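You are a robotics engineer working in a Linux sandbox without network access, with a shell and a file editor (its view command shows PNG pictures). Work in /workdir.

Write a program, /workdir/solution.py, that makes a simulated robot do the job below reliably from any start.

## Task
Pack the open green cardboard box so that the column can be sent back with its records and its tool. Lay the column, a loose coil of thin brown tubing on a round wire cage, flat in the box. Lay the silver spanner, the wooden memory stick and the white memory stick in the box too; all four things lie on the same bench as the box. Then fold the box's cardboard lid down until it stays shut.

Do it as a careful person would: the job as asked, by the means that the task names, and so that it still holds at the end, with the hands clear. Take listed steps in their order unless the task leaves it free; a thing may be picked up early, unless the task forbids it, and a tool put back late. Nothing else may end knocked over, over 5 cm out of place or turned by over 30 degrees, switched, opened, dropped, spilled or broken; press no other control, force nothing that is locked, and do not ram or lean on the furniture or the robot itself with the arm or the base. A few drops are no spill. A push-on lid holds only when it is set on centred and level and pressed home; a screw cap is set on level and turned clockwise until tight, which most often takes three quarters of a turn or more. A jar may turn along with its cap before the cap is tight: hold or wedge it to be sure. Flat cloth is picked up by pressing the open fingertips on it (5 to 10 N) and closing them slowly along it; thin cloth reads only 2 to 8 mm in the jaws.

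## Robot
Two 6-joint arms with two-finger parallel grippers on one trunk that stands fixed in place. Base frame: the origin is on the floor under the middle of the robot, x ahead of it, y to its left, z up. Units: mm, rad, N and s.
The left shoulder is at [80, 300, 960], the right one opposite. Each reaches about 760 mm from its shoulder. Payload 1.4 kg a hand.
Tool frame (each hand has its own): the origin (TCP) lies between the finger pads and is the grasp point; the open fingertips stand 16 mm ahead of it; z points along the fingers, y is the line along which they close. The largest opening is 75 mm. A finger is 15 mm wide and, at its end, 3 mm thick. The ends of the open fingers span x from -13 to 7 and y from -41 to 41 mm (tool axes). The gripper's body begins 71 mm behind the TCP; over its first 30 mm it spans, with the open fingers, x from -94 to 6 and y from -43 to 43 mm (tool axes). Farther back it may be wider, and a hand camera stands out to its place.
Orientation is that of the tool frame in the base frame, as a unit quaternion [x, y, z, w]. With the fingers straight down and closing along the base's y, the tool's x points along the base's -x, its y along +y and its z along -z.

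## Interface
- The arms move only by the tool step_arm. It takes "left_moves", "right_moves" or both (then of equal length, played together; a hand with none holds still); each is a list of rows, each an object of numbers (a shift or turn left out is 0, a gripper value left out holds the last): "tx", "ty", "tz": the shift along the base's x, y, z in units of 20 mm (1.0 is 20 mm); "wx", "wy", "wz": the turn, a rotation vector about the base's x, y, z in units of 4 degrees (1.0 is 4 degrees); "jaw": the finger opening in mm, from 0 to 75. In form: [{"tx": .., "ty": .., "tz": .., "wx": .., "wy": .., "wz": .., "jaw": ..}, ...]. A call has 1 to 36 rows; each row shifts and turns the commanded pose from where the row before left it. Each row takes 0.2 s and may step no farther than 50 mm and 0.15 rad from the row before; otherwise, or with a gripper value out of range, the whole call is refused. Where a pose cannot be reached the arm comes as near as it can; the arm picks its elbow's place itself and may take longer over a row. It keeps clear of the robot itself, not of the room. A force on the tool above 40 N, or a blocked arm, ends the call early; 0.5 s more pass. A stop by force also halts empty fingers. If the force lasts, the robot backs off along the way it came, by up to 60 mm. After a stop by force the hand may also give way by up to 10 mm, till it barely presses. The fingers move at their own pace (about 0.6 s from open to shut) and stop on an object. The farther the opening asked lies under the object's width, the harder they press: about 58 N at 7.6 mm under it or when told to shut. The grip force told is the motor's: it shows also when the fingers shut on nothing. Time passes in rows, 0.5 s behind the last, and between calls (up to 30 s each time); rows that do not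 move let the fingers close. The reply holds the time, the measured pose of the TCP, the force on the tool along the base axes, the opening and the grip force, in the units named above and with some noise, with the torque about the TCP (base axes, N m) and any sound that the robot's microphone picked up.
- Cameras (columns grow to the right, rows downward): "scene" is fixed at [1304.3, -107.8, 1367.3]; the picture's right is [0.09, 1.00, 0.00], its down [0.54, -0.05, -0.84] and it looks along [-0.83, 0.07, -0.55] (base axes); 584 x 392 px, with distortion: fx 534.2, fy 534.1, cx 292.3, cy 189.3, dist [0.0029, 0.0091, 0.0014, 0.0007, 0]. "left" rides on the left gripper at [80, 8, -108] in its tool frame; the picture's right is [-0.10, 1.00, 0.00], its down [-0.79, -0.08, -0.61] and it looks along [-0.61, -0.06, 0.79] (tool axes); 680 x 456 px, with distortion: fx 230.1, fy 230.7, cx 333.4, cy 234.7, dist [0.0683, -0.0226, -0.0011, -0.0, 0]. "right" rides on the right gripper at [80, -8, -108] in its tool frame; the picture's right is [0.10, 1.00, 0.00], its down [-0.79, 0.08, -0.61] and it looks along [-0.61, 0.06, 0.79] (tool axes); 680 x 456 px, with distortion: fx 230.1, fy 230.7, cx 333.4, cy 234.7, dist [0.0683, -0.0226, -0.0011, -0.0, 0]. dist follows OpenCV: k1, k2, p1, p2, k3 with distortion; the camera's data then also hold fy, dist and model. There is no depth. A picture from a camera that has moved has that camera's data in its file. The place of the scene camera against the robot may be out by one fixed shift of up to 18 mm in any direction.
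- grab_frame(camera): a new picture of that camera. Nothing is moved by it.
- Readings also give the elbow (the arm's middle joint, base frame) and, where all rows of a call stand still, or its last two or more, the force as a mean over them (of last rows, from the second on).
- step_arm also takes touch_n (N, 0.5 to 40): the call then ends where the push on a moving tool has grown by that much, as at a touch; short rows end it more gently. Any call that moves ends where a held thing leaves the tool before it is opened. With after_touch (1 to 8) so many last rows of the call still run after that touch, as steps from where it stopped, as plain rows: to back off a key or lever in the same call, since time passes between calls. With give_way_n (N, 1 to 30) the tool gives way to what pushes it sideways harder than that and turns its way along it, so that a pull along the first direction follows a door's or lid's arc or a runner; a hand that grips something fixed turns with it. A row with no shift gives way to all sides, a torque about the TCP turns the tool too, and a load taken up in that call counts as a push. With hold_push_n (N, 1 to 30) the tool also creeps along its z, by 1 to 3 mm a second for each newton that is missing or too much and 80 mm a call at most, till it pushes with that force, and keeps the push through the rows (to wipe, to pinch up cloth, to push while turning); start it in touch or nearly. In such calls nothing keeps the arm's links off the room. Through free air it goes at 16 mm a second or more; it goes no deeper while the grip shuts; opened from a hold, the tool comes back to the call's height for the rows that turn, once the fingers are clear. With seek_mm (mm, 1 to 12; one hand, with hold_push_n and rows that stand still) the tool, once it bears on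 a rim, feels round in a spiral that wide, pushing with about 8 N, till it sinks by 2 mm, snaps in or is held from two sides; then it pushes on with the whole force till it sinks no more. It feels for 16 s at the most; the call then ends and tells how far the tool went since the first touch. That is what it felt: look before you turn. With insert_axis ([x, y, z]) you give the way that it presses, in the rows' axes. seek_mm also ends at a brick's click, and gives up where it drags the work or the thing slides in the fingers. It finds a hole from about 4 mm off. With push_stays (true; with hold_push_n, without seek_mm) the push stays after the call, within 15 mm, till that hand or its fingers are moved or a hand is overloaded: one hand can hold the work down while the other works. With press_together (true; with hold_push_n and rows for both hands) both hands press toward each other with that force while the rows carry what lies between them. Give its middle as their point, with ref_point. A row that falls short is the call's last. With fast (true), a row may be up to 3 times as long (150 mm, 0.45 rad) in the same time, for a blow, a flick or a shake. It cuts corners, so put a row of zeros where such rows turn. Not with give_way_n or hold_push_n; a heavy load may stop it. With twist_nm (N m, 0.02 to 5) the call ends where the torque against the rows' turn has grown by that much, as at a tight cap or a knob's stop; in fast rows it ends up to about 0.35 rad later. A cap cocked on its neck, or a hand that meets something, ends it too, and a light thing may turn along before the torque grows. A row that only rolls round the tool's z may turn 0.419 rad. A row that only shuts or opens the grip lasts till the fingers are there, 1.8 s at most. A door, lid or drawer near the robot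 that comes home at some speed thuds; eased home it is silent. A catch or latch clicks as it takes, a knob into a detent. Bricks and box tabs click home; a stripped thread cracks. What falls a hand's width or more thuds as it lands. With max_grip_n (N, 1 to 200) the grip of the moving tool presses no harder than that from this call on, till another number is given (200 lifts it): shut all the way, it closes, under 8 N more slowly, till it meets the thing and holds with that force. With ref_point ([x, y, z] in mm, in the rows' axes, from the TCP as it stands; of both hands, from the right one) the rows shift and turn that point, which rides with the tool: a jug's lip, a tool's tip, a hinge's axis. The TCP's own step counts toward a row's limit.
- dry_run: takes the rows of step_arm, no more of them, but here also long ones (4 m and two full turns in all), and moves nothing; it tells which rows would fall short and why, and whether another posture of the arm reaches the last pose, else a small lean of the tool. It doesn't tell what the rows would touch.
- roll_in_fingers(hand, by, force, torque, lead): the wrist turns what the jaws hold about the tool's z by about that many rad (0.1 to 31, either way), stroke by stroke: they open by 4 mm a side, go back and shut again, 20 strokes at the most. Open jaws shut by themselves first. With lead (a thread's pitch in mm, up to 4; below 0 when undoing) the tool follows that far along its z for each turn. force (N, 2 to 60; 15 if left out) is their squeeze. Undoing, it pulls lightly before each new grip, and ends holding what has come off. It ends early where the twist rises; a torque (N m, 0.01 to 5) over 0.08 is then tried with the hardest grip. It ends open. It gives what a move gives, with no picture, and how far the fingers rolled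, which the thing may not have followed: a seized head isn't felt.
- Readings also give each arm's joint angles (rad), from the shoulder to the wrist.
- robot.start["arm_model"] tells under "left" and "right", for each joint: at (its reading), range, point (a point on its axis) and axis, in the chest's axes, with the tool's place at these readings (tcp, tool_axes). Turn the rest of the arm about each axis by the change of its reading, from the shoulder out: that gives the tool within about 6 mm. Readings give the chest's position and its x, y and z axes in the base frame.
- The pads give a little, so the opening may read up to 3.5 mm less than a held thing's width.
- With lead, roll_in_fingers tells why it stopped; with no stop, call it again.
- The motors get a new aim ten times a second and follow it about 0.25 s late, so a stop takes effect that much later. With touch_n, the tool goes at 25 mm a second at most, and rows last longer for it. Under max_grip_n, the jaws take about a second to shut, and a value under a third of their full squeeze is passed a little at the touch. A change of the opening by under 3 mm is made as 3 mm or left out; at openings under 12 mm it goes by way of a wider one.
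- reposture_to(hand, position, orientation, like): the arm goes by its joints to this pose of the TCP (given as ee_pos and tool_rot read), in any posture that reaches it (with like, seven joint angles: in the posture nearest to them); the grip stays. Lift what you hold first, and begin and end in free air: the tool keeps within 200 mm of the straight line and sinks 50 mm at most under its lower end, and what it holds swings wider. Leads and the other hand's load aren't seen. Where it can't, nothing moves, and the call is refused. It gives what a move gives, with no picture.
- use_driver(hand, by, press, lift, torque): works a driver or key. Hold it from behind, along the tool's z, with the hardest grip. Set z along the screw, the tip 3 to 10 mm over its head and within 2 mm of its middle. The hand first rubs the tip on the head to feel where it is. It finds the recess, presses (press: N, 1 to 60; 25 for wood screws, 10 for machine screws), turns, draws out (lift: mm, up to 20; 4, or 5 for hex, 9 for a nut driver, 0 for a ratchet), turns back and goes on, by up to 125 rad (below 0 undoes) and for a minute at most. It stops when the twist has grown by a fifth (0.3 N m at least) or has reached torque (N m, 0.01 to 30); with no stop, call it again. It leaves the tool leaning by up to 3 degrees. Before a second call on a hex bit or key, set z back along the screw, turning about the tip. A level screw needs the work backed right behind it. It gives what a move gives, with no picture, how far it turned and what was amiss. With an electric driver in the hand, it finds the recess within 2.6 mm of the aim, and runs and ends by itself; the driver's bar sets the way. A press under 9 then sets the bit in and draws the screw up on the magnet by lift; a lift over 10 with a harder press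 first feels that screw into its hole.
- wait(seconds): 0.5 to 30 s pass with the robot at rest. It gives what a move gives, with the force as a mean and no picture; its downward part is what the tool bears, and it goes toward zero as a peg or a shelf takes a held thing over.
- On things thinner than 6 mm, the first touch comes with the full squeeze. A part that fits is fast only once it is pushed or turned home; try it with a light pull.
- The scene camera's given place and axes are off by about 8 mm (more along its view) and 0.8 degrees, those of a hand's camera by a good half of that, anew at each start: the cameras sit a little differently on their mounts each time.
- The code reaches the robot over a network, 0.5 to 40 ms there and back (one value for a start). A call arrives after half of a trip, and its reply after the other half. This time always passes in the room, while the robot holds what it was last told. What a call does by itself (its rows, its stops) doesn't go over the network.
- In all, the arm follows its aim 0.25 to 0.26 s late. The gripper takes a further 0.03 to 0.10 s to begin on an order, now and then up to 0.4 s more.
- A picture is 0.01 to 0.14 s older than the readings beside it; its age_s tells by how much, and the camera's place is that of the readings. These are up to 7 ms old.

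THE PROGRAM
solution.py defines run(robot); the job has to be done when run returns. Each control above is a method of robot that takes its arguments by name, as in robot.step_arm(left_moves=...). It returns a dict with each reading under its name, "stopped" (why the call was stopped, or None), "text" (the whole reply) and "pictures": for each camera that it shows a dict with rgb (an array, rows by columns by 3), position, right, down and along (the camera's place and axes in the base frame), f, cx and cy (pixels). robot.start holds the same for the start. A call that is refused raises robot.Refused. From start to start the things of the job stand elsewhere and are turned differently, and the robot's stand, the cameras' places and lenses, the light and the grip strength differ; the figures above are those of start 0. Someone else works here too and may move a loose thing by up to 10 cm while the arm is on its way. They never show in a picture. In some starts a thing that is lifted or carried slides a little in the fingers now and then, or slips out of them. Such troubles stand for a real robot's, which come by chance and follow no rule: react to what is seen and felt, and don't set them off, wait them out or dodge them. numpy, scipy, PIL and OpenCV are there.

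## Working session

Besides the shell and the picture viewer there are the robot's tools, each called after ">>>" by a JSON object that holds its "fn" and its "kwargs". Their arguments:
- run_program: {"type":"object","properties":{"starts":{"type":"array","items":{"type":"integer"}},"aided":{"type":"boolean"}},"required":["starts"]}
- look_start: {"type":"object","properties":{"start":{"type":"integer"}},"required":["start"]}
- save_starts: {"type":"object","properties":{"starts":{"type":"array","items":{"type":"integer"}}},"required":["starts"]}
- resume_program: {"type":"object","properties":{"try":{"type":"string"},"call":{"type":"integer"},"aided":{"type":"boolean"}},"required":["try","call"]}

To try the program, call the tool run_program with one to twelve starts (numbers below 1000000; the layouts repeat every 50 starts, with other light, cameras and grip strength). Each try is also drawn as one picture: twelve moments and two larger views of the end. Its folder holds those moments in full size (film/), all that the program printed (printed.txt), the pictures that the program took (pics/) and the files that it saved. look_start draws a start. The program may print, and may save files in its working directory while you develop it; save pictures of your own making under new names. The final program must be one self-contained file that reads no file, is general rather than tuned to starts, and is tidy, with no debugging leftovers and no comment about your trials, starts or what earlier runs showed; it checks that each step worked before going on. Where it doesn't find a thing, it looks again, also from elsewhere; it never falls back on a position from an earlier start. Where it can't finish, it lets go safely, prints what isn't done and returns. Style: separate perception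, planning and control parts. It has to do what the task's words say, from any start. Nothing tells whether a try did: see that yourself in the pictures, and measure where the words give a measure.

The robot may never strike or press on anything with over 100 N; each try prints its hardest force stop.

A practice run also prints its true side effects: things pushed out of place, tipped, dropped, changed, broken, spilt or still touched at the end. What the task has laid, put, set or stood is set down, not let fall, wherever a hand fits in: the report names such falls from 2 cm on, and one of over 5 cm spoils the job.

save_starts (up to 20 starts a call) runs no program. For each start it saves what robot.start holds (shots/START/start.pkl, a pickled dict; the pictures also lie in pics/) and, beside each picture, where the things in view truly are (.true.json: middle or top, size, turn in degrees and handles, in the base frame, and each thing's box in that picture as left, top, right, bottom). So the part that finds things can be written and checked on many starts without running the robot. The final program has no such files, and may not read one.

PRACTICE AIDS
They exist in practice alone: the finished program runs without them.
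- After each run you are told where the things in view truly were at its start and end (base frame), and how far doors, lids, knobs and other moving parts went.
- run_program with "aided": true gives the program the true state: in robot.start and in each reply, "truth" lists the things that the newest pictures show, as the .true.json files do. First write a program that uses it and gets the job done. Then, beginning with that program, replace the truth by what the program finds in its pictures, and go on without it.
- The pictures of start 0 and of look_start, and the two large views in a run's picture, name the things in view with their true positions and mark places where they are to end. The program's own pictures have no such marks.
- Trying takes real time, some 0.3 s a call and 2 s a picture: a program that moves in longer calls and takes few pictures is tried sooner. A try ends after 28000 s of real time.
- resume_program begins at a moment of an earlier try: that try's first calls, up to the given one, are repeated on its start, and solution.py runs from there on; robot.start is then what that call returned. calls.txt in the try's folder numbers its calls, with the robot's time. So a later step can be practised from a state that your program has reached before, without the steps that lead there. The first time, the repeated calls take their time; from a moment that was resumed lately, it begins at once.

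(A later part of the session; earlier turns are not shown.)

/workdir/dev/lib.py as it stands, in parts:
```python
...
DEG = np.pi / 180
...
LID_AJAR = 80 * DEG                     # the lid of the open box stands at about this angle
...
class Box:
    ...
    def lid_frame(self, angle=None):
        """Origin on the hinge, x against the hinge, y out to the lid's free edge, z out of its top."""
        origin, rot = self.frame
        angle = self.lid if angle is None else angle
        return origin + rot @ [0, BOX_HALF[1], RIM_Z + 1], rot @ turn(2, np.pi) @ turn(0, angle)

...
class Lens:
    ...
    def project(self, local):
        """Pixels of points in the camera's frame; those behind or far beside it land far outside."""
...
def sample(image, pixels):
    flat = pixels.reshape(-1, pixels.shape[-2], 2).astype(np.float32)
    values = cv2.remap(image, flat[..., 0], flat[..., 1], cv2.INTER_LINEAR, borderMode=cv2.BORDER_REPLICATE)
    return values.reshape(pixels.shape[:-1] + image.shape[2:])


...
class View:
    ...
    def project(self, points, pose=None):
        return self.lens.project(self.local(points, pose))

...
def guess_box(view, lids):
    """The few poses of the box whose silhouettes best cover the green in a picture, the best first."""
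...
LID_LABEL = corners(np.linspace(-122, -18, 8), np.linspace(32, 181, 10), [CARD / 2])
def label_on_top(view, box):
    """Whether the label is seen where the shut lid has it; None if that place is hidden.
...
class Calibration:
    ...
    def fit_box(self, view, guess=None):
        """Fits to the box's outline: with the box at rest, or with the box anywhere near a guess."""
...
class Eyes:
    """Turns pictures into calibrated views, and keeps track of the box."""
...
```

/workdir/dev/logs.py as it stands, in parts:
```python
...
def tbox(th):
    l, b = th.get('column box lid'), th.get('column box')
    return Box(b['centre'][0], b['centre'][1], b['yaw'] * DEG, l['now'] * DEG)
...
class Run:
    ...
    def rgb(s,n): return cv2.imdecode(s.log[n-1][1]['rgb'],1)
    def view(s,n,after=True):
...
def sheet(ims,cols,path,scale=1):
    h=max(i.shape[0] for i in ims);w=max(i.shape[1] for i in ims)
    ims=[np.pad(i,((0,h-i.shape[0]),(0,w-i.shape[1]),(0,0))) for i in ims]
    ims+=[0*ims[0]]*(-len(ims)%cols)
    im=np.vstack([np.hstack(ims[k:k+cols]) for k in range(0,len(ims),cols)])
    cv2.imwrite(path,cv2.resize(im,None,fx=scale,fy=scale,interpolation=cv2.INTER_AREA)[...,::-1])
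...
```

```bash
cd /workdir && cat src/a_head.py src/c_view.py; ls shots | wc -l; ls shots | tr '\n' ' '; ls dev
```

```text
"""Pack the column, the spanner and both memory sticks into the green box and shut its lid.

Parts: geometry (arms, box), perception, planning, control, and the job itself.
Lengths are in mm and angles in rad; poses are (position, rotation matrix) in the base frame.
"""
from contextlib import suppress
from copy import copy
from dataclasses import astuple, dataclass, replace
from functools import partial

import cv2
import numpy as np
from scipy import ndimage
from scipy.optimize import least_squares
from scipy.spatial.distance import cdist
from scipy.spatial.transform import Rotation

# ======================================================================================
# Perception: pictures and the box
# ======================================================================================

# Sections through a finger: (z, least x, thickness there, thickness at x = 6), in the tool frame.
FINGER_SECTIONS = ((16, -5, 3, 3), (0, -16, 5, 6), (-20, -30, 9, 13), (-40, -58, 14, 24), (-55, -92, 17, 33),
                   (-66, -92, 17, 33))


def corners(xs, ys, zs):
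    return np.array([(x, y, z) for x in xs for y in ys for z in zs], float)


def hand_solids(jaw):
    """Convex pieces of the hand that its own camera sees, as corner points in the tool frame."""
    solids = [corners((-94, 4), (-44, 44), (-88, -62)), corners((-70, -15), (-30, 30), (-150, -80))]
    for side in (1, -1):
        rings = [np.array([(x, 0, z), (6, 0, z), (6, thick, z), (x, thin, z)]) for z, x, thin, thick in FINGER_SECTIONS]
        solids += [(np.vstack(pair) + [0, jaw / 2, 0]) * [1, side, 1] for pair in zip(rings, rings[1:])]
    return solids


class Lens:
    def __init__(self, picture):
        self.focal = np.array([picture["f"], picture.get("fy", picture["f"])])
        self.centre = np.array([picture["cx"], picture["cy"]])
        self.dist = np.array(picture.get("dist", np.zeros(5)), float)
        self.size = np.array(picture["rgb"].shape[1::-1])

    def project(self, local):
        """Pixels of points in the camera's frame; those behind or far beside it land far outside."""
        xy = local[..., :2] / np.maximum(local[..., 2:], 1e-3)
        x, y = np.moveaxis(xy, -1, 0)
        k1, k2, p1, p2, k3 = self.dist
        r2 = np.minimum(x * x + y * y, 3.6)
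        bent = xy * (1 + r2 * (k1 + r2 * (k2 + r2 * k3)))[..., None]
        x, y = np.clip(x, -2, 2), np.clip(y, -2, 2)
        bent += np.stack([2 * p1 * x * y + p2 * (r2 + 2 * x * x), p1 * (r2 + 2 * y * y) + 2 * p2 * x * y], -1)
        return np.clip(bent * self.focal + self.centre, -5000, 5000)

    def sees(self, pixels, border=2):
        return np.all((pixels >= border) & (pixels < self.size - 1 - border), -1)


def sample(image, pixels):
    flat = pixels.reshape(-1, pixels.shape[-2], 2).astype(np.float32)
    values = cv2.remap(image, flat[..., 0], flat[..., 1], cv2.INTER_LINEAR, borderMode=cv2.BORDER_REPLICATE)
    return values.reshape(pixels.shape[:-1] + image.shape[2:])


def told_pose(picture):
    return np.array(picture["position"], float), np.array([picture[k] for k in ("right", "down", "along")]).T


def bench_colour(picture):
    """The colour of the bench in front of the robot, or None if the picture shows too little of it."""
    grid = np.array([(x, y, BENCH_Z) for x in range(440, 740, 6) for y in range(-520, 440, 6)])
    lens = Lens(picture)
    position, axes = told_pose(picture)
    pixels = lens.project((grid - position) @ axes)
    columns, rows = pixels[lens.sees(pixels)].astype(int).T
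    colours = picture["rgb"][rows, columns].astype(np.float32)
    bright = colours.sum(1)
    if len(colours) < 300:
        return None
    light = (bright > 0.7 * np.percentile(picture["rgb"].sum(2), 97)) & (colours.max(1) < 252)
    if light.sum() < 200:
        return None
    level = np.median(bright[light])
    return np.median(colours[light] / bright[light, None], 0).astype(np.float32) * level


class View:
    """A picture, with colours scaled so that the bench is 1, and what was read beside it."""

    def __init__(self, camera, picture, white, angles, jaws):
        self.camera, self.angles, self.jaws = camera, angles, jaws
        self.lens = Lens(picture)
        self.pose = self.told = told_pose(picture)
        self.colour = picture["rgb"].astype(np.float32) / white
        self.hidden = np.zeros(self.colour.shape[:2], np.uint8)
        red, green, blue = np.moveaxis(cv2.GaussianBlur(self.colour, (0, 0), 0.8), -1, 0)
        self.green = np.minimum(green - 0.7 * red - 0.3 * blue, 1.25 * green - blue) / (green + 0.08)

    def local(self, points, pose=None):
        position, axes = pose or self.pose
        return (points - position) @ axes

    def project(self, points, pose=None):
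        return self.lens.project(self.local(points, pose))

    def hide_balls(self, centres, radii):
        local = self.local(centres)
        for pixel, point, radius in zip(self.lens.project(local), local, radii):
            if point[2] > 1.5 * radius:
                size = radius * self.lens.focal[0] * np.linalg.norm(point) / point[2] ** 2
                cv2.circle(self.hidden, tuple(int(v) for v in pixel), int(size) + 2, 1, -1)

    def hide_solids(self, solids, rim):
        for solid in solids:
            hull = cv2.convexHull(self.project(solid).astype(np.int32))
            cv2.fillConvexPoly(self.hidden, hull, 1)
            cv2.polylines(self.hidden, [hull], True, 1, 2 * rim)


def box_solids(box):
    """The box's hull and its lid, each as (origin, rotation, low corner, high corner)."""
    return [(*box.frame, np.array([*-BOX_HALF, BENCH_Z]), np.array([*BOX_HALF, RIM_Z])),
            (*box.lid_frame(), np.array([-BOX_HALF[0], 0, -1.0]), np.array([BOX_HALF[0], LID_LENGTH, 1.0]))]


def rays_hit(solid, eye, points, reach=np.inf):
    """Whether the rays from the eye through the points meet the solid, within reach times their length."""
    origin, rot, low, high = solid
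    start, way = (eye - origin) @ rot, (points - eye) @ rot + 1e-9
    near, far = (low - start) / way, (high - start) / way
    enter, leave = np.minimum(near, far).max(-1), np.maximum(near, far).min(-1)
    return (enter < leave) & (leave > 0) & (enter < reach)


def outline(box, eye):
    """Points on the outline that box and lid show to an eye.

    For each: its solid's index, its place in that solid's frame, its edge's axis, and how squarely its face is seen."""
    solids, found = box_solids(box), [np.empty((0, 6))]
    for index, (origin, rot, low, high) in enumerate(solids):
        local_eye, bounds = (eye - origin) @ rot, np.array([low, high])
        facing = np.array([local_eye < low, local_eye > high])
        for axis in range(3):
            i, j = (axis + 1) % 3, (axis + 2) % 3
            for a, b in np.ndindex(2, 2):
                if facing[a, i] != facing[b, j] and high[axis] - low[axis] > 20:
                    steps = np.arange(low[axis] + 5, high[axis] - 3, 7.0)
                    rows = np.tile([0.0, 0, 0, index, axis, 0], (len(steps), 1))
                    rows[:, axis], rows[:, i], rows[:, j] = steps, bounds[a, i], bounds[b, j]
                    rows[:, 5] = np.abs(unit(local_eye - rows[:, :3])[:, 2 if index else i if facing[a, i] else j])
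                    other, pad = solids[1 - index], -0.5 if index and box.shut else 3
                    padded = (*other[:2], other[2] - pad, other[3] + pad)
                    found.append(rows[~rays_hit(padded, eye, rows[:, :3] @ rot.T + origin)])
    rows = np.vstack(found)
    return rows[:, 3].astype(int), rows[:, :3], rows[:, 4].astype(int), rows[:, 5]


def on_solids(box, index, points):
    origins, rots = (np.array(part) for part in list(zip(*box_solids(box)))[:2])
    return rotate(rots[index], points) + origins[index]


@dataclass
class Edges:
    """Where points of the box's outline were seen in a picture."""
    index: np.ndarray
    points: np.ndarray
    pixels: np.ndarray
    normals: np.ndarray
    expected: int

    def misses(self, view, pose, box):
        return np.sum((view.project(on_solids(box, self.index, self.points), pose) - self.pixels) * self.normals, -1)


def strongest_peaks(profiles, merit, offsets):
    """For each profile the offset of its peak of highest merit, and whether it has one."""
    merit = merit * (profiles >= np.roll(profiles, 1, 1)) * (profiles > np.roll(profiles, -1, 1))
    rows, best = np.arange(len(merit)), np.argmax(merit, 1).clip(1, len(offsets) - 2)
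    before, at, after = (profiles[rows, best + k] for k in (-1, 0, 1))
    vertex = np.clip((before - after) / np.minimum(before - 2 * at + after, -1e-9), -1, 1)
    return offsets[best] + 0.25 * vertex, merit[rows, best] > 0


def find_edges(view, box, reach):
    """Searches across the expected outline, up to reach pixels, for the step from green to anything else."""
    index, points, axis, slant = outline(box, view.pose[0])
    world = on_solids(box, index, points)
    pixels = view.project(world)
    keep = view.lens.sees(pixels, 4) & (view.local(world)[:, 2] > 25)
    keep[keep] = view.hidden[tuple(pixels[keep].astype(int).T[::-1])] == 0
    index, points, axis, slant, pixels = (a[keep] for a in (index, points, axis, slant, pixels))
    if not keep.any():
        return Edges(index, points, pixels, pixels, 0)
    along = unit(view.project(on_solids(box, index, points + np.eye(3)[axis])) - pixels)
    middles = np.array([(low + high) / 2 for _, _, low, high in box_solids(box)])[index]
    inward = view.project(on_solids(box, index, points + 0.02 * (middles - points))) - pixels
    normals = along[:, ::-1] * [1, -1]
    normals *= -np.sign(np.sum(normals * inward, -1, keepdims=True))

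    offsets = np.arange(-reach - 4, reach + 4.1, 0.5)
    line = pixels[:, None] + offsets[:, None] * normals[:, None]
    strip = line + np.array([-1.5, 0, 1.5])[:, None, None, None] * along[:, None]
    green, colour = sample(view.green, strip).mean(0), sample(view.colour, strip).mean(0)
    blind = ndimage.maximum_filter1d((sample(view.hidden, line) > 0) | ~view.lens.sees(line, 0), 13, axis=1)
    green = ndimage.uniform_filter1d(green, 3, axis=1)
    inner = np.roll(ndimage.maximum_filter1d(green, 5, axis=1), 4, 1)
    outer = np.roll(ndimage.uniform_filter1d(green, 5, axis=1), -6, 1)
    contrast = np.linalg.norm(ndimage.gaussian_filter1d(colour, 1.4, axis=1, order=1), axis=-1)
    is_step = (inner - outer > 0.04) & (inner > 0.04) & (outer < 0.05) & (contrast > 0.012)
    good = is_step & ~blind & (np.abs(offsets) <= reach)
    merit = good * np.sqrt(contrast * np.abs(inner - outer)) * (2 + offsets / reach * (reach > 8))
    shift, hit = strongest_peaks(contrast, merit, offsets)
    due = (slant > 0.25) | (hit & (np.abs(shift) < 1))      # seen at a grazing angle, the card may mirror the room
    return Edges(index[hit], points[hit], (pixels + shift[:, None] * normals)[hit], normals[hit], int(due.sum()))


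def guess_box(view, lids):
    """The few poses of the box whose silhouettes best cover the green in a picture, the best first."""
    green = cv2.morphologyEx((view.green > 0.055).astype(np.uint8), cv2.MORPH_OPEN, np.ones((2, 2), np.uint8))
    green = ndimage.binary_fill_holes(cv2.morphologyEx(green, cv2.MORPH_CLOSE, np.ones((5, 5), np.uint8)))
    gain = np.where(green, 1, np.where(view.hidden, 0, -0.8)).astype(np.float32)
    gain = cv2.resize(gain, None, fx=0.25, fy=0.25, interpolation=cv2.INTER_AREA)

    def scores(box, shifts):
        solids = [corners(*zip(low, high)) @ rot.T + origin for origin, rot, low, high in box_solids(box)]
        for pair in np.round((view.project(np.array(solids) + shifts[:, None, None]) - 1.5) * 4).astype(np.int32):
            mask = np.zeros(gain.shape, np.uint8)
            for pixels in pair:
                cv2.fillConvexPoly(mask, cv2.convexHull(pixels), 1, shift=4)
            yield cv2.mean(gain, mask)[0] * cv2.countNonZero(mask)

    def best(box, shifts):
        found = list(scores(box, shifts))
        x, y, _ = shifts[np.argmax(found)]
        return max(found), replace(box, x=box.x + x, y=box.y + y)

    coarse = corners(np.arange(360, 800, 40), np.arange(-320, 360, 40), [0])
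    fine = corners(*[np.arange(-24, 25, 8)] * 2, [0])
    found = [best(best(Box(0, 0, yaw * DEG, lid), coarse)[1], fine) for yaw in range(-180, 180, 8) for lid in lids]
    kept = []
    for _, box in sorted(found, key=lambda pair: -pair[0]):
        if all(abs(wrap(box.yaw - other.yaw)) > 20 * DEG or box.lid != other.lid for other in kept):
            kept.append(box)
    return kept[:4]


# Points of the white label on the lid, in the lid's frame.
LID_LABEL = corners(np.linspace(-122, -18, 8), np.linspace(32, 181, 10), [CARD / 2])


def label_on_top(view, box):
    """Whether the label is seen where the shut lid has it; None if that place is hidden.

    This tells a shut box from one whose open lid is seen edge-on, which the outline does not."""
    origin, rot = box.lid_frame(0)
    points = LID_LABEL @ rot.T + origin
    pixels = view.project(points)
    seen = view.lens.sees(pixels) & (sample(view.hidden, pixels) == 0)
    if not box.shut:
        seen &= ~rays_hit(box_solids(box)[1], view.pose[0], points, 1)
    white = (sample(view.green, pixels) < 0.04) & (sample(view.colour, pixels).mean(1) > 0.45)
    return bool(np.mean(white[seen]) > 0.65) if seen.mean() > 0.25 else None


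# The finger's two edges that its camera sees against the room; y counts from the pad.
FINGER_OUTLINES = (((-49.7, 2.1, -37.9), (-28.4, 1.1, -11.3), (-17.7, 0.5, 1.7), (-5.4, 0.7, 16.2), (2, 1, 17.6)),
                   ((6.7, 3.1, 14), (6.3, 5.9, 0.4), (6.8, 7.7, -12.1), (7.6, 15, -31.9)))


def find_fingers(view, mount, reach):
    """Points of the fingers' outline, the pixels at which the dark ends there, their normals, and the number sought."""
    pairs = np.array([pair for line in FINGER_OUTLINES for pair in zip(line, line[1:])])
    pairs += [0, view.jaws[view.camera] / 2, 0]
    pairs = np.repeat(np.vstack([pairs, pairs * [1, -1, 1]]), 4, axis=0)
    way = pairs[:, 1] - pairs[:, 0]
    points = pairs[:, 0] + way * np.resize([0.125, 0.375, 0.625, 0.875], len(way))[:, None]
    pixels = view.project(points, mount)
    normals = unit(view.project(points + unit(way), mount) - pixels)[:, ::-1] * [1, -1] * np.sign(points[:, 1:2])
    offsets = np.arange(-reach - 3, reach + 3.1, 0.5)
    grey = sample(view.colour.mean(2), pixels[:, None] + offsets[:, None] * normals[:, None])
    slope = ndimage.gaussian_filter1d(grey, 1.4, axis=1, order=1)
    good = (np.roll(grey, 5, 1) < 0.35) & (np.roll(grey, -5, 1) > 0.45) & (np.abs(offsets) <= reach)
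    shift, hit = strongest_peaks(slope, good * slope, offsets)
    return points[hit], (pixels + shift[:, None] * normals)[hit], normals[hit], len(hit)


80
0 1 10 100 101 102 103 104 105 106 107 108 109 11 110 111 112 113 114 115 116 117 118 119 12 120 121 122 123 124 125 126 127 128 129 13 130 131 132 133 134 135 136 137 138 139 14 15 16 17 18 19 2 20 21 22 23 24 25 26 27 28 29 3 30 31 32 33 34 35 36 37 38 39 4 5 6 7 8 9 audit.py
box1.py
box2.py
box3.py
box4.py
box5.py
build.sh
c_tmp.py
cal1.py
cal2.py
cal3.py
cal4.py
camerr.py
col1.py
crop1.py
ctl_stats.py
dbg.py
dbg_drop.py
det0.py
det1.py
det2.py
ed.py
equiv.py
exp2.py
exp3.py
exp4.py
exp5.py
exp_base.py
feas.py
feas2.py
feas3.py
feas4.py
feas5.py
feas6.out
feas6.py
feas6_old.py
feas7.py
feas8.py
feas9.py
fr1.py
fr2.py
front.pkl
holds.py
holds2.py
kin0.py
lab1.py
lab2.pkl
lab2.py
lib.py
lib_old.py
lint.py
logs.py
ov1.py
ov2.py
ov3.py
p1.py
redo.py
sheet.py
t1.py
t2.py
t3.py
t4.py
t5.py
t6.py
t7.py
tag.pkl
truth.py
views.pkl
x1.py
x10.py
x11.pkl
x11.py
x12.py
x13.py
x14.py
x2.py
x3.py
x4.py
x5.py
x6.py
x7.py
x8.py
x9.py
```

```bash
cd /workdir/dev && cat logs.py && export OMP_NUM_THREADS=1 && python logs.py 036_start153 0 1 2 4; grep -n "shut_lid" -A70 ../runs/036_start150/trace.txt | cut -c1-220 | head -60
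```

```text
from lib import *
import pickle,glob,sys
NAMES = {COLUMN: 'capillary column', SPANNER: '10 mm spanner', WOODEN_STICK: 'wooden memory stick', WHITE_STICK: 'white memory stick'}
BYNAME={k.name:k for k in KINDS}
def tbox(th):
    l, b = th.get('column box lid'), th.get('column box')
    return Box(b['centre'][0], b['centre'][1], b['yaw'] * DEG, l['now'] * DEG)
def tt(th,kind):
    t = th.get(NAMES[kind])
    return t and Thing(kind, np.array(t['centre'], float), (t['yaw'] + (0 if 'spanner' in t['name'] else 90)) * DEG)
class Run:
    def __init__(s,name):
        s.dir='/workdir/runs/'+name;s.log,s.start=pickle.load(open(s.dir+'/log.pkl','rb'))
    def rgb(s,n): return cv2.imdecode(s.log[n-1][1]['rgb'],1)
    def view(s,n,after=True):
        cam,pic,reading,th,mean,cov,loads,things=s.log[n-1]
        if after and n<len(s.log): mean,cov=s.log[n][4:6]
        E=Eyes(s.start);E.calibration.mean,E.calibration.cov=mean.copy(),cov.copy();E.mount_known=set(HANDS);E.box_known=True
        for c,p,*_ in s.log[:n]:
            if c==cam and ('white' not in p):
                p['white']=bench_colour(dict(p,rgb=cv2.imdecode(p['rgb'],1)))
            if c==cam and p['white'] is not None: E.whites[cam]=p['white']
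        L={h:Load(BYNAME[k],hold,None,None,None).balls for h,(k,hold) in loads.items()}
        s.E,s.th,s.things=E,th,{BYNAME[k]:Thing(BYNAME[k],*v) for k,v in things.items()}
        return E.view(cam,dict(pic,rgb=s.rgb(n)),reading,L)
def sheet(ims,cols,path,scale=1):
    h=max(i.shape[0] for i in ims);w=max(i.shape[1] for i in ims)
    ims=[np.pad(i,((0,h-i.shape[0]),(0,w-i.shape[1]),(0,0))) for i in ims]
    ims+=[0*ims[0]]*(-len(ims)%cols)
    im=np.vstack([np.hstack(ims[k:k+cols]) for k in range(0,len(ims),cols)])
    cv2.imwrite(path,cv2.resize(im,None,fx=scale,fy=scale,interpolation=cv2.INTER_AREA)[...,::-1])
if __name__=='__main__':
    r=Run(sys.argv[1]);ims=[]
    for n in sys.argv[2:]:
        im=r.rgb(int(n)).copy();cv2.putText(im,n,(5,20),0,.7,(255,255,0),2);ims.append(im)
    sheet(ims,2 if len(ims)<=4 else 3,'/workdir/view/s.png',1 if len(ims)<=4 else .75)
151:[  236 c177 p61] shut_lid
152-[  236 c178 p62] swing_lid 0.10471975511965978
153-[  236 c178 p62]    plan_swing 2 [0.36, 0.33, 16.45, -2.32, -0.0, -0.08, 16.75, 0.35, 12.68, -2.62, 0.11, 0.03, 17.75]
154-[  236 c178 p62]    plan_swing 3 [0.02, 0.31, 17.34, -2.4, -0.23, 0.15, 27.22, 0.29, 13.98, -1.71, 0.05, -0.03, 15.95]
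155-[  245 c179 p62]    travel right p [ 341.7 -450.9  970.4] miss [ 1.7 -0.9  0.5] F [6.7, -2.5, 1.9] jaw 75.0 clear 105 8s
156-[  248 c180 p62]    travel left p [ 450.1  124.7 1059.3] miss [ 3.1  0.3 -0.4] F [2.2, -0.8, 1.7] jaw 17.0 clear 27 4s
157-[  248 c182 p64]    fit left ok  n92 0.99 s4 err [-1.1  0.4  0.5  0.2] off [ 0.2 -0.   0.   0.2 -0.3  0.4] doubt 1.7
158-[  251 c184 p64]    travel left p [ 461.7   93.7 1083.5] miss [-0.4  0.1  1.2] F [-6.3, 6.4, -4.9] jaw 17.0 clear 17 2s
159-[  265 c196 p64]    settle left p [432.9 -59.3 870.3] miss [-0.   0.  -0.2] F [-0.2, -1.2, 2.4] jaw 17.0
160-[  267 c198 p64] HEARD thud
161-[  269 c201 p65] SETBACK the lid has not come along
162-[  269 c201 p65] recover
163-[  281 c204 p65]    travel left p [340.2 449.4 970. ] miss [ 0.2 -0.6  0. ] F [-0.6, -0.4, -0.8] jaw 75.0 clear 103 12s
164:[  281 c204 p65] shut_lid
165-[  281 c205 p66] swing_lid 0.10471975511965978
166-[  281 c205 p66]    plan_swing 3 [0.56, 0.36, 19.93, -3.02, 0.24, 0.34, 27.23, 0.37, 13.15, -3.12, 0.27, 0.01, 20.77]
167-[  281 c205 p66]    plan_swing 2 [0.25, 0.27, 21.19, -2.19, 0.0, 0.01, 15.07, 0.26, 15.04, -1.55, 0.0, 0.0, 14.83]
168-[  281 c205 p66]    PATH ends 105 10 min 10 mid 41 len 755 cpu 1.0
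169-[  289 c206 p66]    travel right p [ 480.   -8. 1070.] miss [ 0.7  1.2 -1.3] F [-5.9, -5.6, -4.7] jaw 15.0 clear 28 8s
170-[  289 c208 p68]    fit right ok  n63 0.95 s1 err [-1.5  0.2  0.6 60.9] off [-0.3  0.2  0.3 -0.6 -2.1 -2. ] doubt 1.9
171-[  289 c208 p68]    PATH ends 29 10 min 10 mid 99 len 45 cpu 0.2
172-[  292 c210 p68]    travel right p [ 468.4   18.3 1057.7] miss [0.6 0.8 0.8] F [2.1, 0.9, 1.0] jaw 15.0 clear 9 2s
173-[  304 c221 p68]    settle right p [465.5 -74.2 870.9] miss [1.5 0.7 0.6] F [1.2, 1.2, -1.1] jaw 15.0
174-[  308 c226 p69] SETBACK the lid has not come along
175-[  308 c226 p69] recover
176-[  314 c227 p69]    travel right p [ 338.  -450.   973.7] miss [-2.   0.   3.7] F [3.6, -2.1, -0.9] jaw 75.0 clear 104 6s
177:[  314 c227 p69] shut_lid
178-[  314 c228 p70] swing_lid 0.10471975511965978
179-[  314 c228 p70]    plan_swing 3 [0.59, 0.36, 14.81, -2.96, -0.08, -0.17, 18.27, 0.37, 13.15, -2.95, 0.25, 0.09, 21.16]
180-[  314 c228 p70]    plan_swing 2 [0.96, 0.11, 11.61, -2.19, -0.0, 0.01, 15.01, 0.11, 10.42, -1.57, 0.0, -0.0, 14.93]
181-[  322 c229 p70]    travel right p [ 518.5  -39.6 1058.6] miss [-0.8 -0.5 -2.6] F [-3.9, -4.1, -2.8] jaw 15.2 clear 26 8s
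182-[  322 c231 p72]    fit right ok  n61 1.00 s0 err [-1.5  0.2  0.6 55.1] off [-0.3  0.1  0.3 -0.5 -2.1 -2. ] doubt 1.9
183-[  323 c232 p72]    travel right p [ 512.   -30.  1052.5] miss [-0.7 -1.8  0.6] F [8.8, 4.7, 3.7] jaw 15.2 clear 19 1s
184-[  334 c242 p72]    settle right p [ 517.  -100.7  870.2] miss [-0.1 -0.1 -0.6] F [-5.9, 0.5, 4.6] jaw 15.2
185-[  338 c247 p73] SETBACK the lid has not come along
186-[  338 c247 p73] recover
187-[  344 c248 p73]    travel right p [ 335.4 -448.6  974.3] miss [-4.6  1.4  4.4] F [2.8, 0.1, -1.1] jaw 74.7 clear 104 6s
188:[  344 c248 p73] shut_lid
189-[  344 c249 p74] swing_lid 0.10471975511965978
190-[  344 c249 p74]    plan_swing 3 [0.62, 0.35, 16.04, -2.26, 0.06, -0.19, 36.22, 0.34, 12.83, -2.61, 0.11, 0.07, 17.91]
191-[  344 c249 p74]    plan_swing 2 [0.15, 0.3, 13.33, -1.87, 0.0, -0.02, 15.1, 0.29, 13.96, -1.55, -0.0, -0.0, 14.8]
192-[  352 c250 p74]    travel right p [ 464.    -4.6 1067.9] miss [-1.9 -2.6 -3.9] F [-6.5, -4.9, -5.0] jaw 14.7 clear 26 8s
193-[  352 c252 p76]    fit right ok  n90 0.97 s0 err [-1.6  0.2  0.6 60.3] off [-0.3  0.1  0.3 -0.5 -2.1 -2. ] doubt 1.7
194-[  353 c253 p76]    travel right p [ 461.6    9.7 1069.4] miss [-0.6  0.7  0.4] F [-6.2, -5.1, -6.3] jaw 14.7 clear 23 1s
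195-[  366 c266 p76]    settle right p [454.  -72.4 870.3] miss [ 0.2 -0.2 -0.1] F [1.0, 0.3, 0.3] jaw 14.7
196-[  370 c271 p77] SETBACK the lid has not come along
197-[  370 c271 p77] recover
198-[  376 c272 p77]    travel right p [ 335.3 -449.6  973.7] miss [-4.8  0.4  3.7] F [2.0, 0.4, -1.3] jaw 74.8 clear 104 6s
199:[  376 c272 p77] shut_lid
200-[  376 c273 p78] swing_lid 0.10471975511965978
201-[  376 c273 p78]    plan_swing 3 [0.33, 0.4, 19.03, -2.58, -0.08, 0.25, 31.28, 0.4, 13.29, -3.38, 0.28, -0.05, 21.36]
202-[  376 c273 p78]    plan_swing 2 [0.01, -0.03, 13.92, -2.09, -0.08, 0.1, 17.44, -0.03, 14.24, -1.73, -0.0, 0.01, 14.69]
203-[  383 c274 p78]    travel right p [ 574.3  -61.4 1061.7] miss [-3.7 -0.7 -0.3] F [-9.5, -4.1, -5.3] jaw 16.8 clear 30 7s
204-[  383 c276 p80]    fit right ok  n56 1.00 s0 err [-1.5  0.1  0.6 56.7] off [-0.3  0.1  0.3 -0.5 -2.1 -2.1] doubt 1.9
205-[  384 c277 p80]    travel right p [ 572.2  -51.4 1052.3] miss [-1.9 -1.2 -1.5] F [-1.0, 0.1, -0.9] jaw 16.8 clear 18 1s
206-[  396 c287 p80]    settle right p [ 574.5 -119.4  871. ] miss [ 1.1 -0.7  0.7] F [-2.5, 0.7, 3.2] jaw 13.8
207-[  400 c292 p81] SETBACK the lid has not come along
208-[  400 c292 p81] recover
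209-[  406 c293 p81]    travel right p [ 336.8 -449.9  974.3] miss [-3.3  0.1  4.4] F [-2.7, 1.6, -3.2] jaw 75.0 clear 104 6s
210:[  406 c293 p81] shut_lid
```

View /workdir/view/s.png

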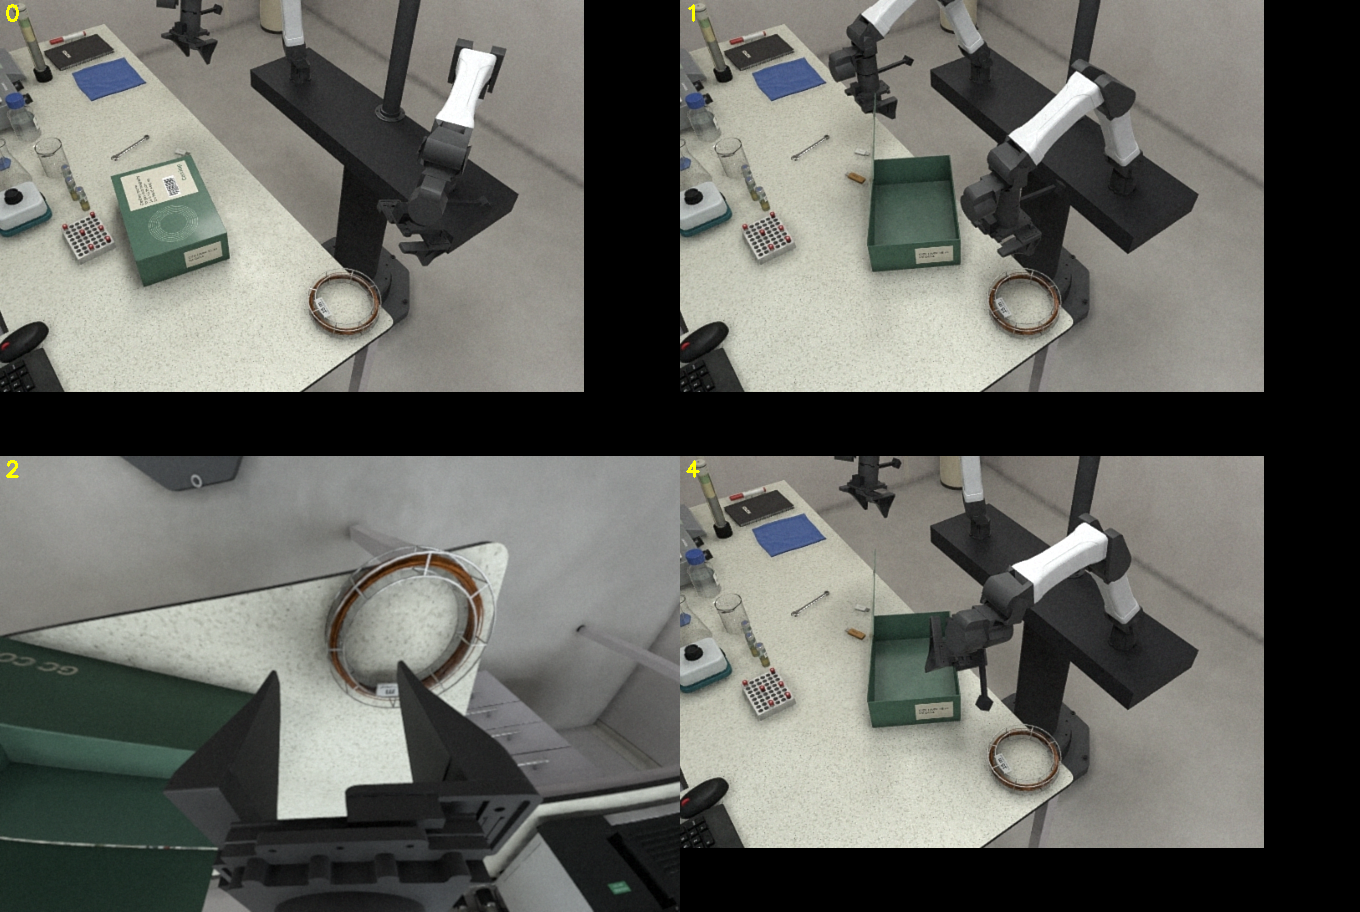

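View /workdir/runs/036_start150/film.png

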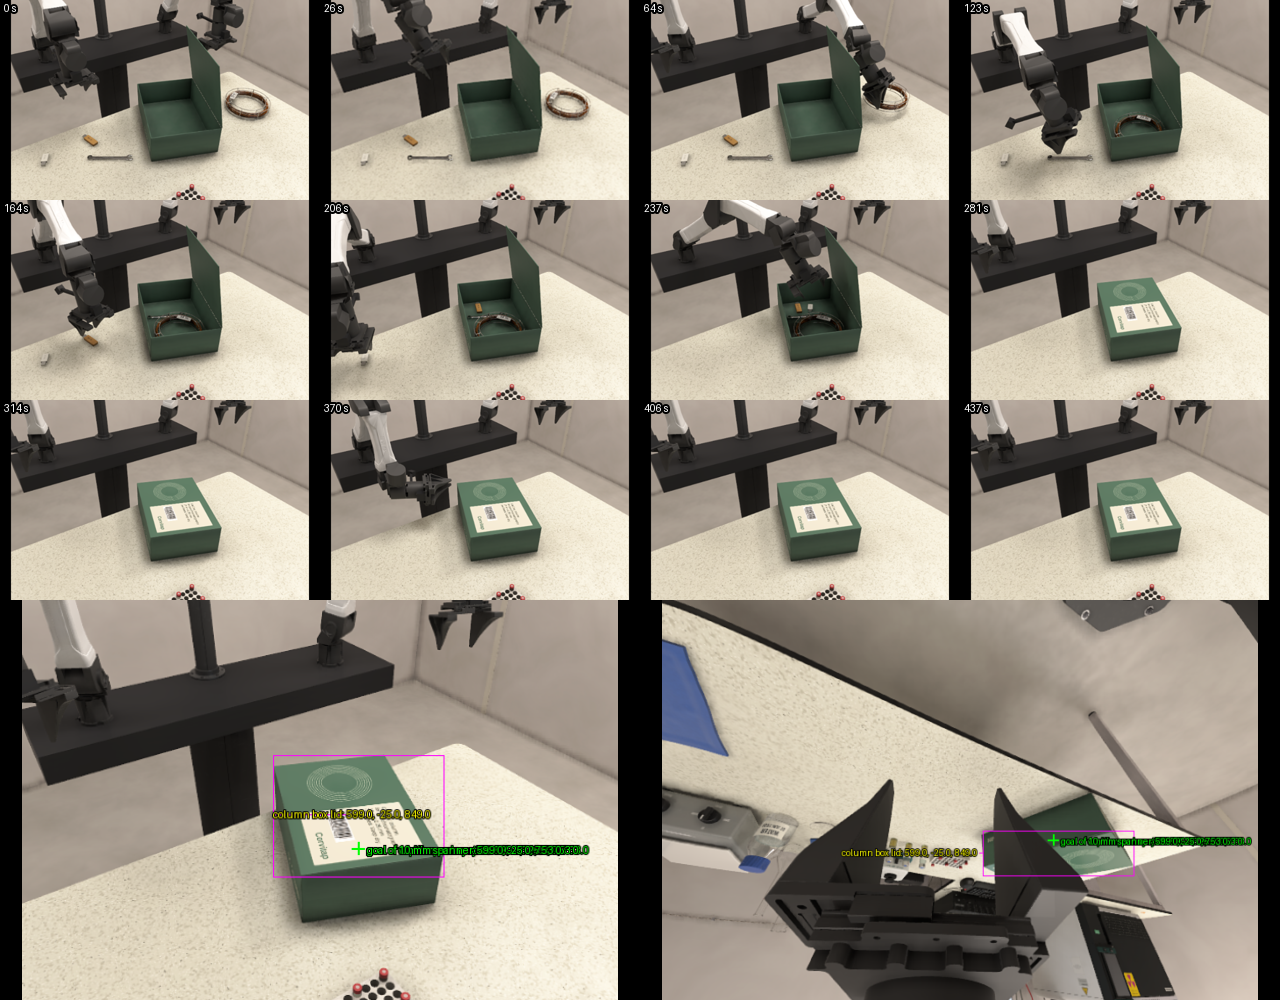

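```bash
cd /workdir/dev && export OMP_NUM_THREADS=1 && cat > y1.py <<'E'
from logs import *
np.set_printoptions(precision=2,suppress=True,linewidth=200)
r=Run('036_start150')
for n in (65,66):
    v=r.view(n,after=False); b=r.E.box; print(n,b, r.E.whites)
    for g in (replace(b,lid=0),b):
        f=r.E.calibration.fit_box(v,g); print('  ',f.box,f.count,f.share,f.surprise,label_on_top(v,f.box))
    origin, rot = b.lid_frame(0)
    px=v.project(LID_LABEL@rot.T+origin)
    print(sample(v.green,px).reshape(8,10)); print(sample(v.colour,px).mean(1).reshape(8,10)); print(np.median(sample(v.colour,px),0))
E
python y1.py
```

```text
65 Box(x=np.float64(597.9063969090167), y=np.float64(-24.631289608543863), yaw=np.float64(-0.3748527030282535), lid=np.float64(1.371648440570775)) {'scene': array([239.27, 215.56, 185.62], dtype=float32)}
   Box(x=np.float64(597.4662757721004), y=np.float64(-24.656027637372784), yaw=np.float64(-0.37291007527983117), lid=np.float64(0.001086419915455426)) 167 1.0 0.8228694527259635 False
   Box(x=np.float64(597.376274282794), y=np.float64(-24.949962339896697), yaw=np.float64(-0.3733410173581911), lid=np.float64(1.1399578195183813)) 123 0.9609375 2.2479908980216554 False
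[[ 0.05  0.05  0.04  0.04  0.04  0.04  0.04  0.05  0.04  0.04]
 [ 0.05  0.05  0.01  0.04  0.04  0.04  0.05  0.04  0.04  0.05]
 [ 0.05  0.05  0.02  0.04  0.04  0.05  0.04  0.03  0.04  0.04]
 [ 0.05  0.05  0.01  0.04  0.04  0.04 -0.02  0.01  0.04  0.04]
 [ 0.05  0.04  0.01  0.04  0.04  0.04 -0.02  0.01  0.04  0.04]
 [ 0.05  0.04  0.02  0.05  0.04  0.05 -0.02 -0.    0.04  0.03]
 [ 0.04  0.03  0.01  0.04  0.04  0.04 -0.02 -0.    0.03  0.04]
 [ 0.05  0.04  0.02  0.04  0.04  0.04  0.02  0.03  0.04  0.04]]
[[1.14 1.13 0.91 1.13 1.11 1.13 1.12 1.13 1.11 1.12]
 [1.14 1.14 0.83 1.12 1.12 1.13 1.13 1.11 1.12 1.13]
 [1.14 1.13 1.02 1.1  1.1  1.13 1.13 1.13 1.12 1.11]
 [1.14 1.14 0.69 1.13 1.12 1.12 0.55 0.78 1.13 1.11]
 [1.14 1.13 0.9  1.12 1.13 1.12 0.81 1.15 1.13 1.11]
 [1.14 1.12 0.89 1.14 1.14 1.14 0.74 0.97 1.13 1.12]
 [1.11 1.06 0.81 1.06 1.11 1.14 0.76 0.76 1.11 1.12]
 [1.13 0.98 0.79 1.12 1.13 1.12 1.17 1.17 1.12 1.12]]
[1.06 1.14 1.16]
66 Box(x=np.float64(597.3802376231639), y=np.float64(-24.94841792773897), yaw=np.float64(-0.3733010592081905), lid=np.float64(1.0654399116209476)) {'scene': array([239.24, 215.39, 185.74], dtype=float32)}
   Box(x=np.float64(597.4677986934837), y=np.float64(-24.655184609598066), yaw=np.float64(-0.37288334725789973), lid=np.float64(0.0011505063033381796)) 167 1.0 0.7346555731895973 False
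   Box(x=np.float64(597.3519815324776), y=np.float64(-24.890523597648198), yaw=np.float64(-0.37316792218704053), lid=np.float64(1.0286793359947393)) 119 0.952 1.1025853360726408 False
[[ 0.05  0.05  0.04  0.05  0.04  0.05  0.04  0.05  0.05  0.04]
 [ 0.05  0.05  0.01  0.04  0.05  0.04  0.04  0.04  0.04  0.04]
 [ 0.05  0.05  0.02  0.04  0.04  0.04  0.04  0.04  0.04  0.04]
 [ 0.05  0.04  0.02  0.04  0.05  0.05 -0.01  0.02  0.05  0.04]
 [ 0.05  0.03  0.02  0.04  0.04  0.05 -0.02  0.02  0.04  0.04]
 [ 0.05  0.04  0.03  0.04  0.04  0.05 -0.02  0.01  0.04  0.04]
 [ 0.05  0.02  0.02  0.03  0.05  0.04 -0.01  0.    0.04  0.04]
 [ 0.04  0.04  0.02  0.04  0.04  0.04  0.02  0.03  0.04  0.03]]
[[1.14 1.12 0.94 1.14 1.12 1.14 1.12 1.13 1.12 1.12]
 [1.12 1.13 0.82 1.13 1.14 1.12 1.12 1.13 1.12 1.12]
 [1.14 1.13 1.02 1.09 1.12 1.11 1.15 1.12 1.13 1.12]
 [1.12 1.06 0.72 1.15 1.14 1.13 0.55 0.83 1.13 1.13]
 [1.14 1.1  0.97 1.09 1.13 1.13 0.76 1.16 1.13 1.12]
 [1.14 1.12 0.94 1.13 1.13 1.12 0.69 1.   1.12 1.12]
 [1.15 1.05 0.79 0.99 1.13 1.12 0.81 0.84 1.11 1.12]
 [1.12 0.94 0.86 1.13 1.12 1.12 1.17 1.18 1.12 1.11]]
[1.06 1.14 1.16]
```

```bash
cd /workdir/dev && export OMP_NUM_THREADS=1 && cat > y2.py <<'E'
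from logs import *
np.set_printoptions(precision=2,suppress=True,linewidth=200)
r=Run('036_start153')
E=Eyes(r.start)
cam,pic,reading,th,*_=r.log[0]
v=E.view('scene',dict(pic,rgb=r.rgb(1)),reading,{})
t=tbox(th);print('true',t)
sh=lambda b: np.array([b.x,b.y,b.yaw/DEG,b.lid/DEG])
gs=guess_box(v,[LID_AJAR])
for g in gs+[t]:
    f=E.calibration.fit_box(v,g); print(sh(g),'->',sh(f.box),f.count,round(f.share,2),round(f.surprise,1),label_on_top(v,f.box))
im=r.rgb(1).copy(); im[v.hidden>0]//=2; im[v.green>0.055]=(0,255,0)
sheet([r.rgb(1),im],2,'/workdir/view/s.png')
E
python y2.py; cat lab2.py | head -50; cat box5.py | head -40; cat truth.py
```

```text
true Box(x=508.0, y=13.0, yaw=-2.0943951023931953, lid=1.3945180723434694)
[ 520.   -8. -124.   80.] -> [ 529.01   -2.33 -119.24    0.28] 101 0.75 2.3 False
[528.  -8.  60.  80.] -> [527.07 -10.21  60.42   0.26] 146 0.86 1.9 False
[568. -16.  84.  80.] -> [546.49 -12.18  58.7   80.  ] 121 0.99 1.6 False
[496.  56. -36.  80.] -> [498.62  53.32 -29.87  70.64] 57 0.43 0.2 None
[ 508.    13.  -120.    79.9] -> [ 534.41   -6.2  -121.72   -5.81] 115 0.94 3.6 False
from logs import *
import os
np.set_printoptions(precision=2,suppress=True,linewidth=200)
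LABEL=corners(np.linspace(-122,-18,8),np.linspace(32,181,10),[1.5])
out=[]
for d in sorted(glob.glob('/workdir/runs/01[4-9]_start*')):
    if not os.path.exists(d+'/log.pkl'): continue
    r=Run(os.path.basename(d))
    ns=[i+1 for i,e in enumerate(r.log) if e[0]=='scene']
    for n in ns[::6]+ns[-2:]:
        v=r.view(n);b=r.E.box
        if 'column box lid' in r.th: b.lid=r.th['column box lid']['now']*DEG
        o,rot=b.lid_frame(0);pts=LABEL@rot.T+o;px=v.project(pts)
        seen=v.lens.sees(px)&(sample(v.hidden,px)==0)
        cov=rays_hit(box_solids(b)[1],v.pose[0],pts,1) if b.lid>10*DEG else np.zeros(len(pts),bool)
        out.append((d.split('/')[-1],n,b.lid/DEG,seen,cov,sample(v.green,px),sample(v.colour,px).mean(1)))
pickle.dump(out,open('lab2.pkl','wb'))
for name,f in (('green<.04',lambda g,c:g<.04),('c>.5',lambda g,c:c>.5),('both',lambda g,c:(g<.04)&(c>.45))):
    sh=[(np.mean(f(g,c)[s]),d,n) for d,n,l,s,cv,g,c in out if l<3 and s.mean()>.3]
    op=[(np.mean(f(g,c)[s&~cv]),d,n) for d,n,l,s,cv,g,c in out if l>30 and (s&~cv).mean()>.3]
    print(name,len(sh),len(op));print(' shut',[(round(a,2),d,n) for a,d,n in sorted(sh)[:4]]);print(' open',[(round(a,2),d,n) for a,d,n in sorted(op)[-5:]])
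r=Run('019_start50')
for n in (4,6,8,10,12,13):
    v=r.view(n,after=False);C=r.E.calibration;b=replace(C.box,lid=80*DEG)
    print(n,[(f.count,round(f.share,2),round(f.state[39]/DEG,1)) for f in (C.fit_box(v),C.fit_box(v,b),C.fit_box(v,replace(b,lid=0)))])
from logs import *
import os,lib
lib.STAT=[];S0=[]
for d in sorted(glob.glob('/workdir/runs/01[4-9]_start*')):
    if not os.path.exists(d+'/log.pkl') or '018' in d or d.endswith(('t50','t11')): continue
    r=Run(os.path.basename(d))
    for n in range(12,len(r.log),3):
        v=r.view(n);k=len(lib.STAT);f=r.E.calibration.fit_box(v);v.pose=r.E.calibration.camera_pose(v,f.state);k=len(lib.STAT);e=find_edges(v,f.box,3)
        if len(lib.STAT)>k:
            c,i,s,h=lib.STAT[-1];m=np.full(len(h),9.);m[h]=e.misses(v,v.pose,f.box);z=np.zeros(len(h));z[h]=e.points[:,2];S0.append((c,np.where((i==0)&(z==750),2,i),s,m))
for cam in ('scene','hand'):
  for k in (0,1,2):
    S=[s for s in S0 if (s[0]=='scene')==(cam=='scene')]
    i,s,m=(np.concatenate([x[j] for x in S]) for j in (1,2,3))
    B=np.r_[np.arange(0,.6,.05),1]
    print(cam,k,' '.join(f'{a:.2f}:{(abs(m)<1)[(i==k)&(s>=a)&(s<b)].mean():.2f}({np.median(m[(i==k)&(s>=a)&(s<b)&(m<9)]):.1f})' for a,b in zip(B,B[1:])))
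import json,pickle
def truth(s):
    th={}
    for c in ['scene','left','right']:
        for t in json.load(open(f'/workdir/shots/{s}/pics/000_{c}.true.json'))['things']:
            th[t['name']+('T' if 'top' in t else '')]=t
    return th
def start(s): return pickle.load(open(f'/workdir/shots/{s}/start.pkl','rb'))
```

View /workdir/view/s.png

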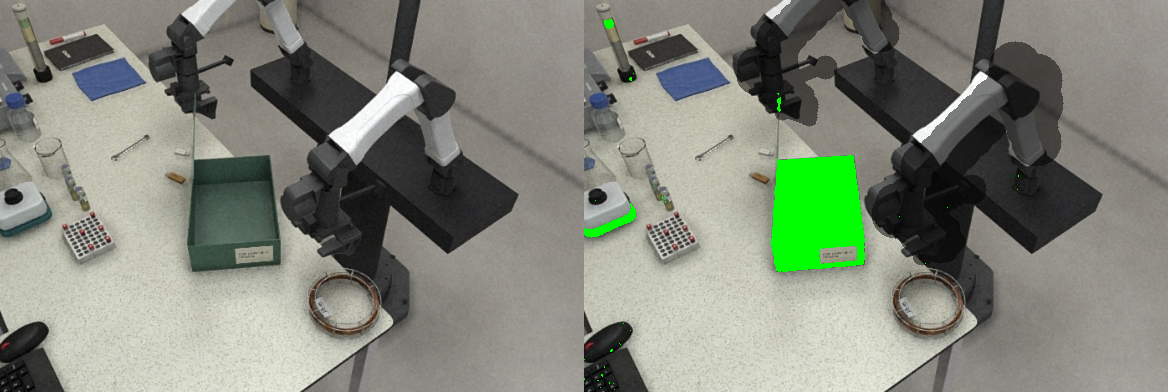

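>>> {"fn": "save_starts", "kwargs": {"starts": [150,153,203,253,303,353,403,453,200,250,300,350,211,261,311,361,210,260,310,360]}}

```text
shots/150: start.pkl, pics/000_scene.true.json, pics/000_right.true.json, pics/000_left.true.json
shots/153: start.pkl, pics/000_scene.true.json, pics/000_right.true.json, pics/000_left.true.json
shots/203: start.pkl, pics/000_scene.true.json, pics/000_right.true.json, pics/000_left.true.json
shots/253: start.pkl, pics/000_scene.true.json, pics/000_right.true.json, pics/000_left.true.json
shots/303: start.pkl, pics/000_scene.true.json, pics/000_right.true.json, pics/000_left.true.json
shots/353: start.pkl, pics/000_scene.true.json, pics/000_right.true.json, pics/000_left.true.json
shots/403: start.pkl, pics/000_scene.true.json, pics/000_right.true.json, pics/000_left.true.json
shots/453: start.pkl, pics/000_scene.true.json, pics/000_right.true.json, pics/000_left.true.json
shots/200: start.pkl, pics/000_scene.true.json, pics/000_right.true.json, pics/000_left.true.json
shots/250: start.pkl, pics/000_scene.true.json, pics/000_right.true.json, pics/000_left.true.json
shots/300: start.pkl, pics/000_scene.true.json, pics/000_right.true.json, pics/000_left.true.json
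shots/350: start.pkl, pics/000_scene.true.json, pics/000_right.true.json, pics/000_left.true.json
shots/211: start.pkl, pics/000_scene.true.json, pics/000_right.true.json, pics/000_left.true.json
shots/261: start.pkl, pics/000_scene.true.json, pics/000_right.true.json, pics/000_left.true.json
shots/311: start.pkl, pics/000_scene.true.json, pics/000_right.true.json, pics/000_left.true.json
shots/361: start.pkl, pics/000_scene.true.json, pics/000_right.true.json, pics/000_left.true.json
shots/210: start.pkl, pics/000_scene.true.json, pics/000_right.true.json, pics/000_left.true.json
shots/260: start.pkl, pics/000_scene.true.json, pics/000_right.true.json, pics/000_left.true.json
shots/310: start.pkl, pics/000_scene.true.json, pics/000_right.true.json, pics/000_left.true.json
shots/360: start.pkl, pics/000_scene.true.json, pics/000_right.true.json, pics/000_left.true.json
```

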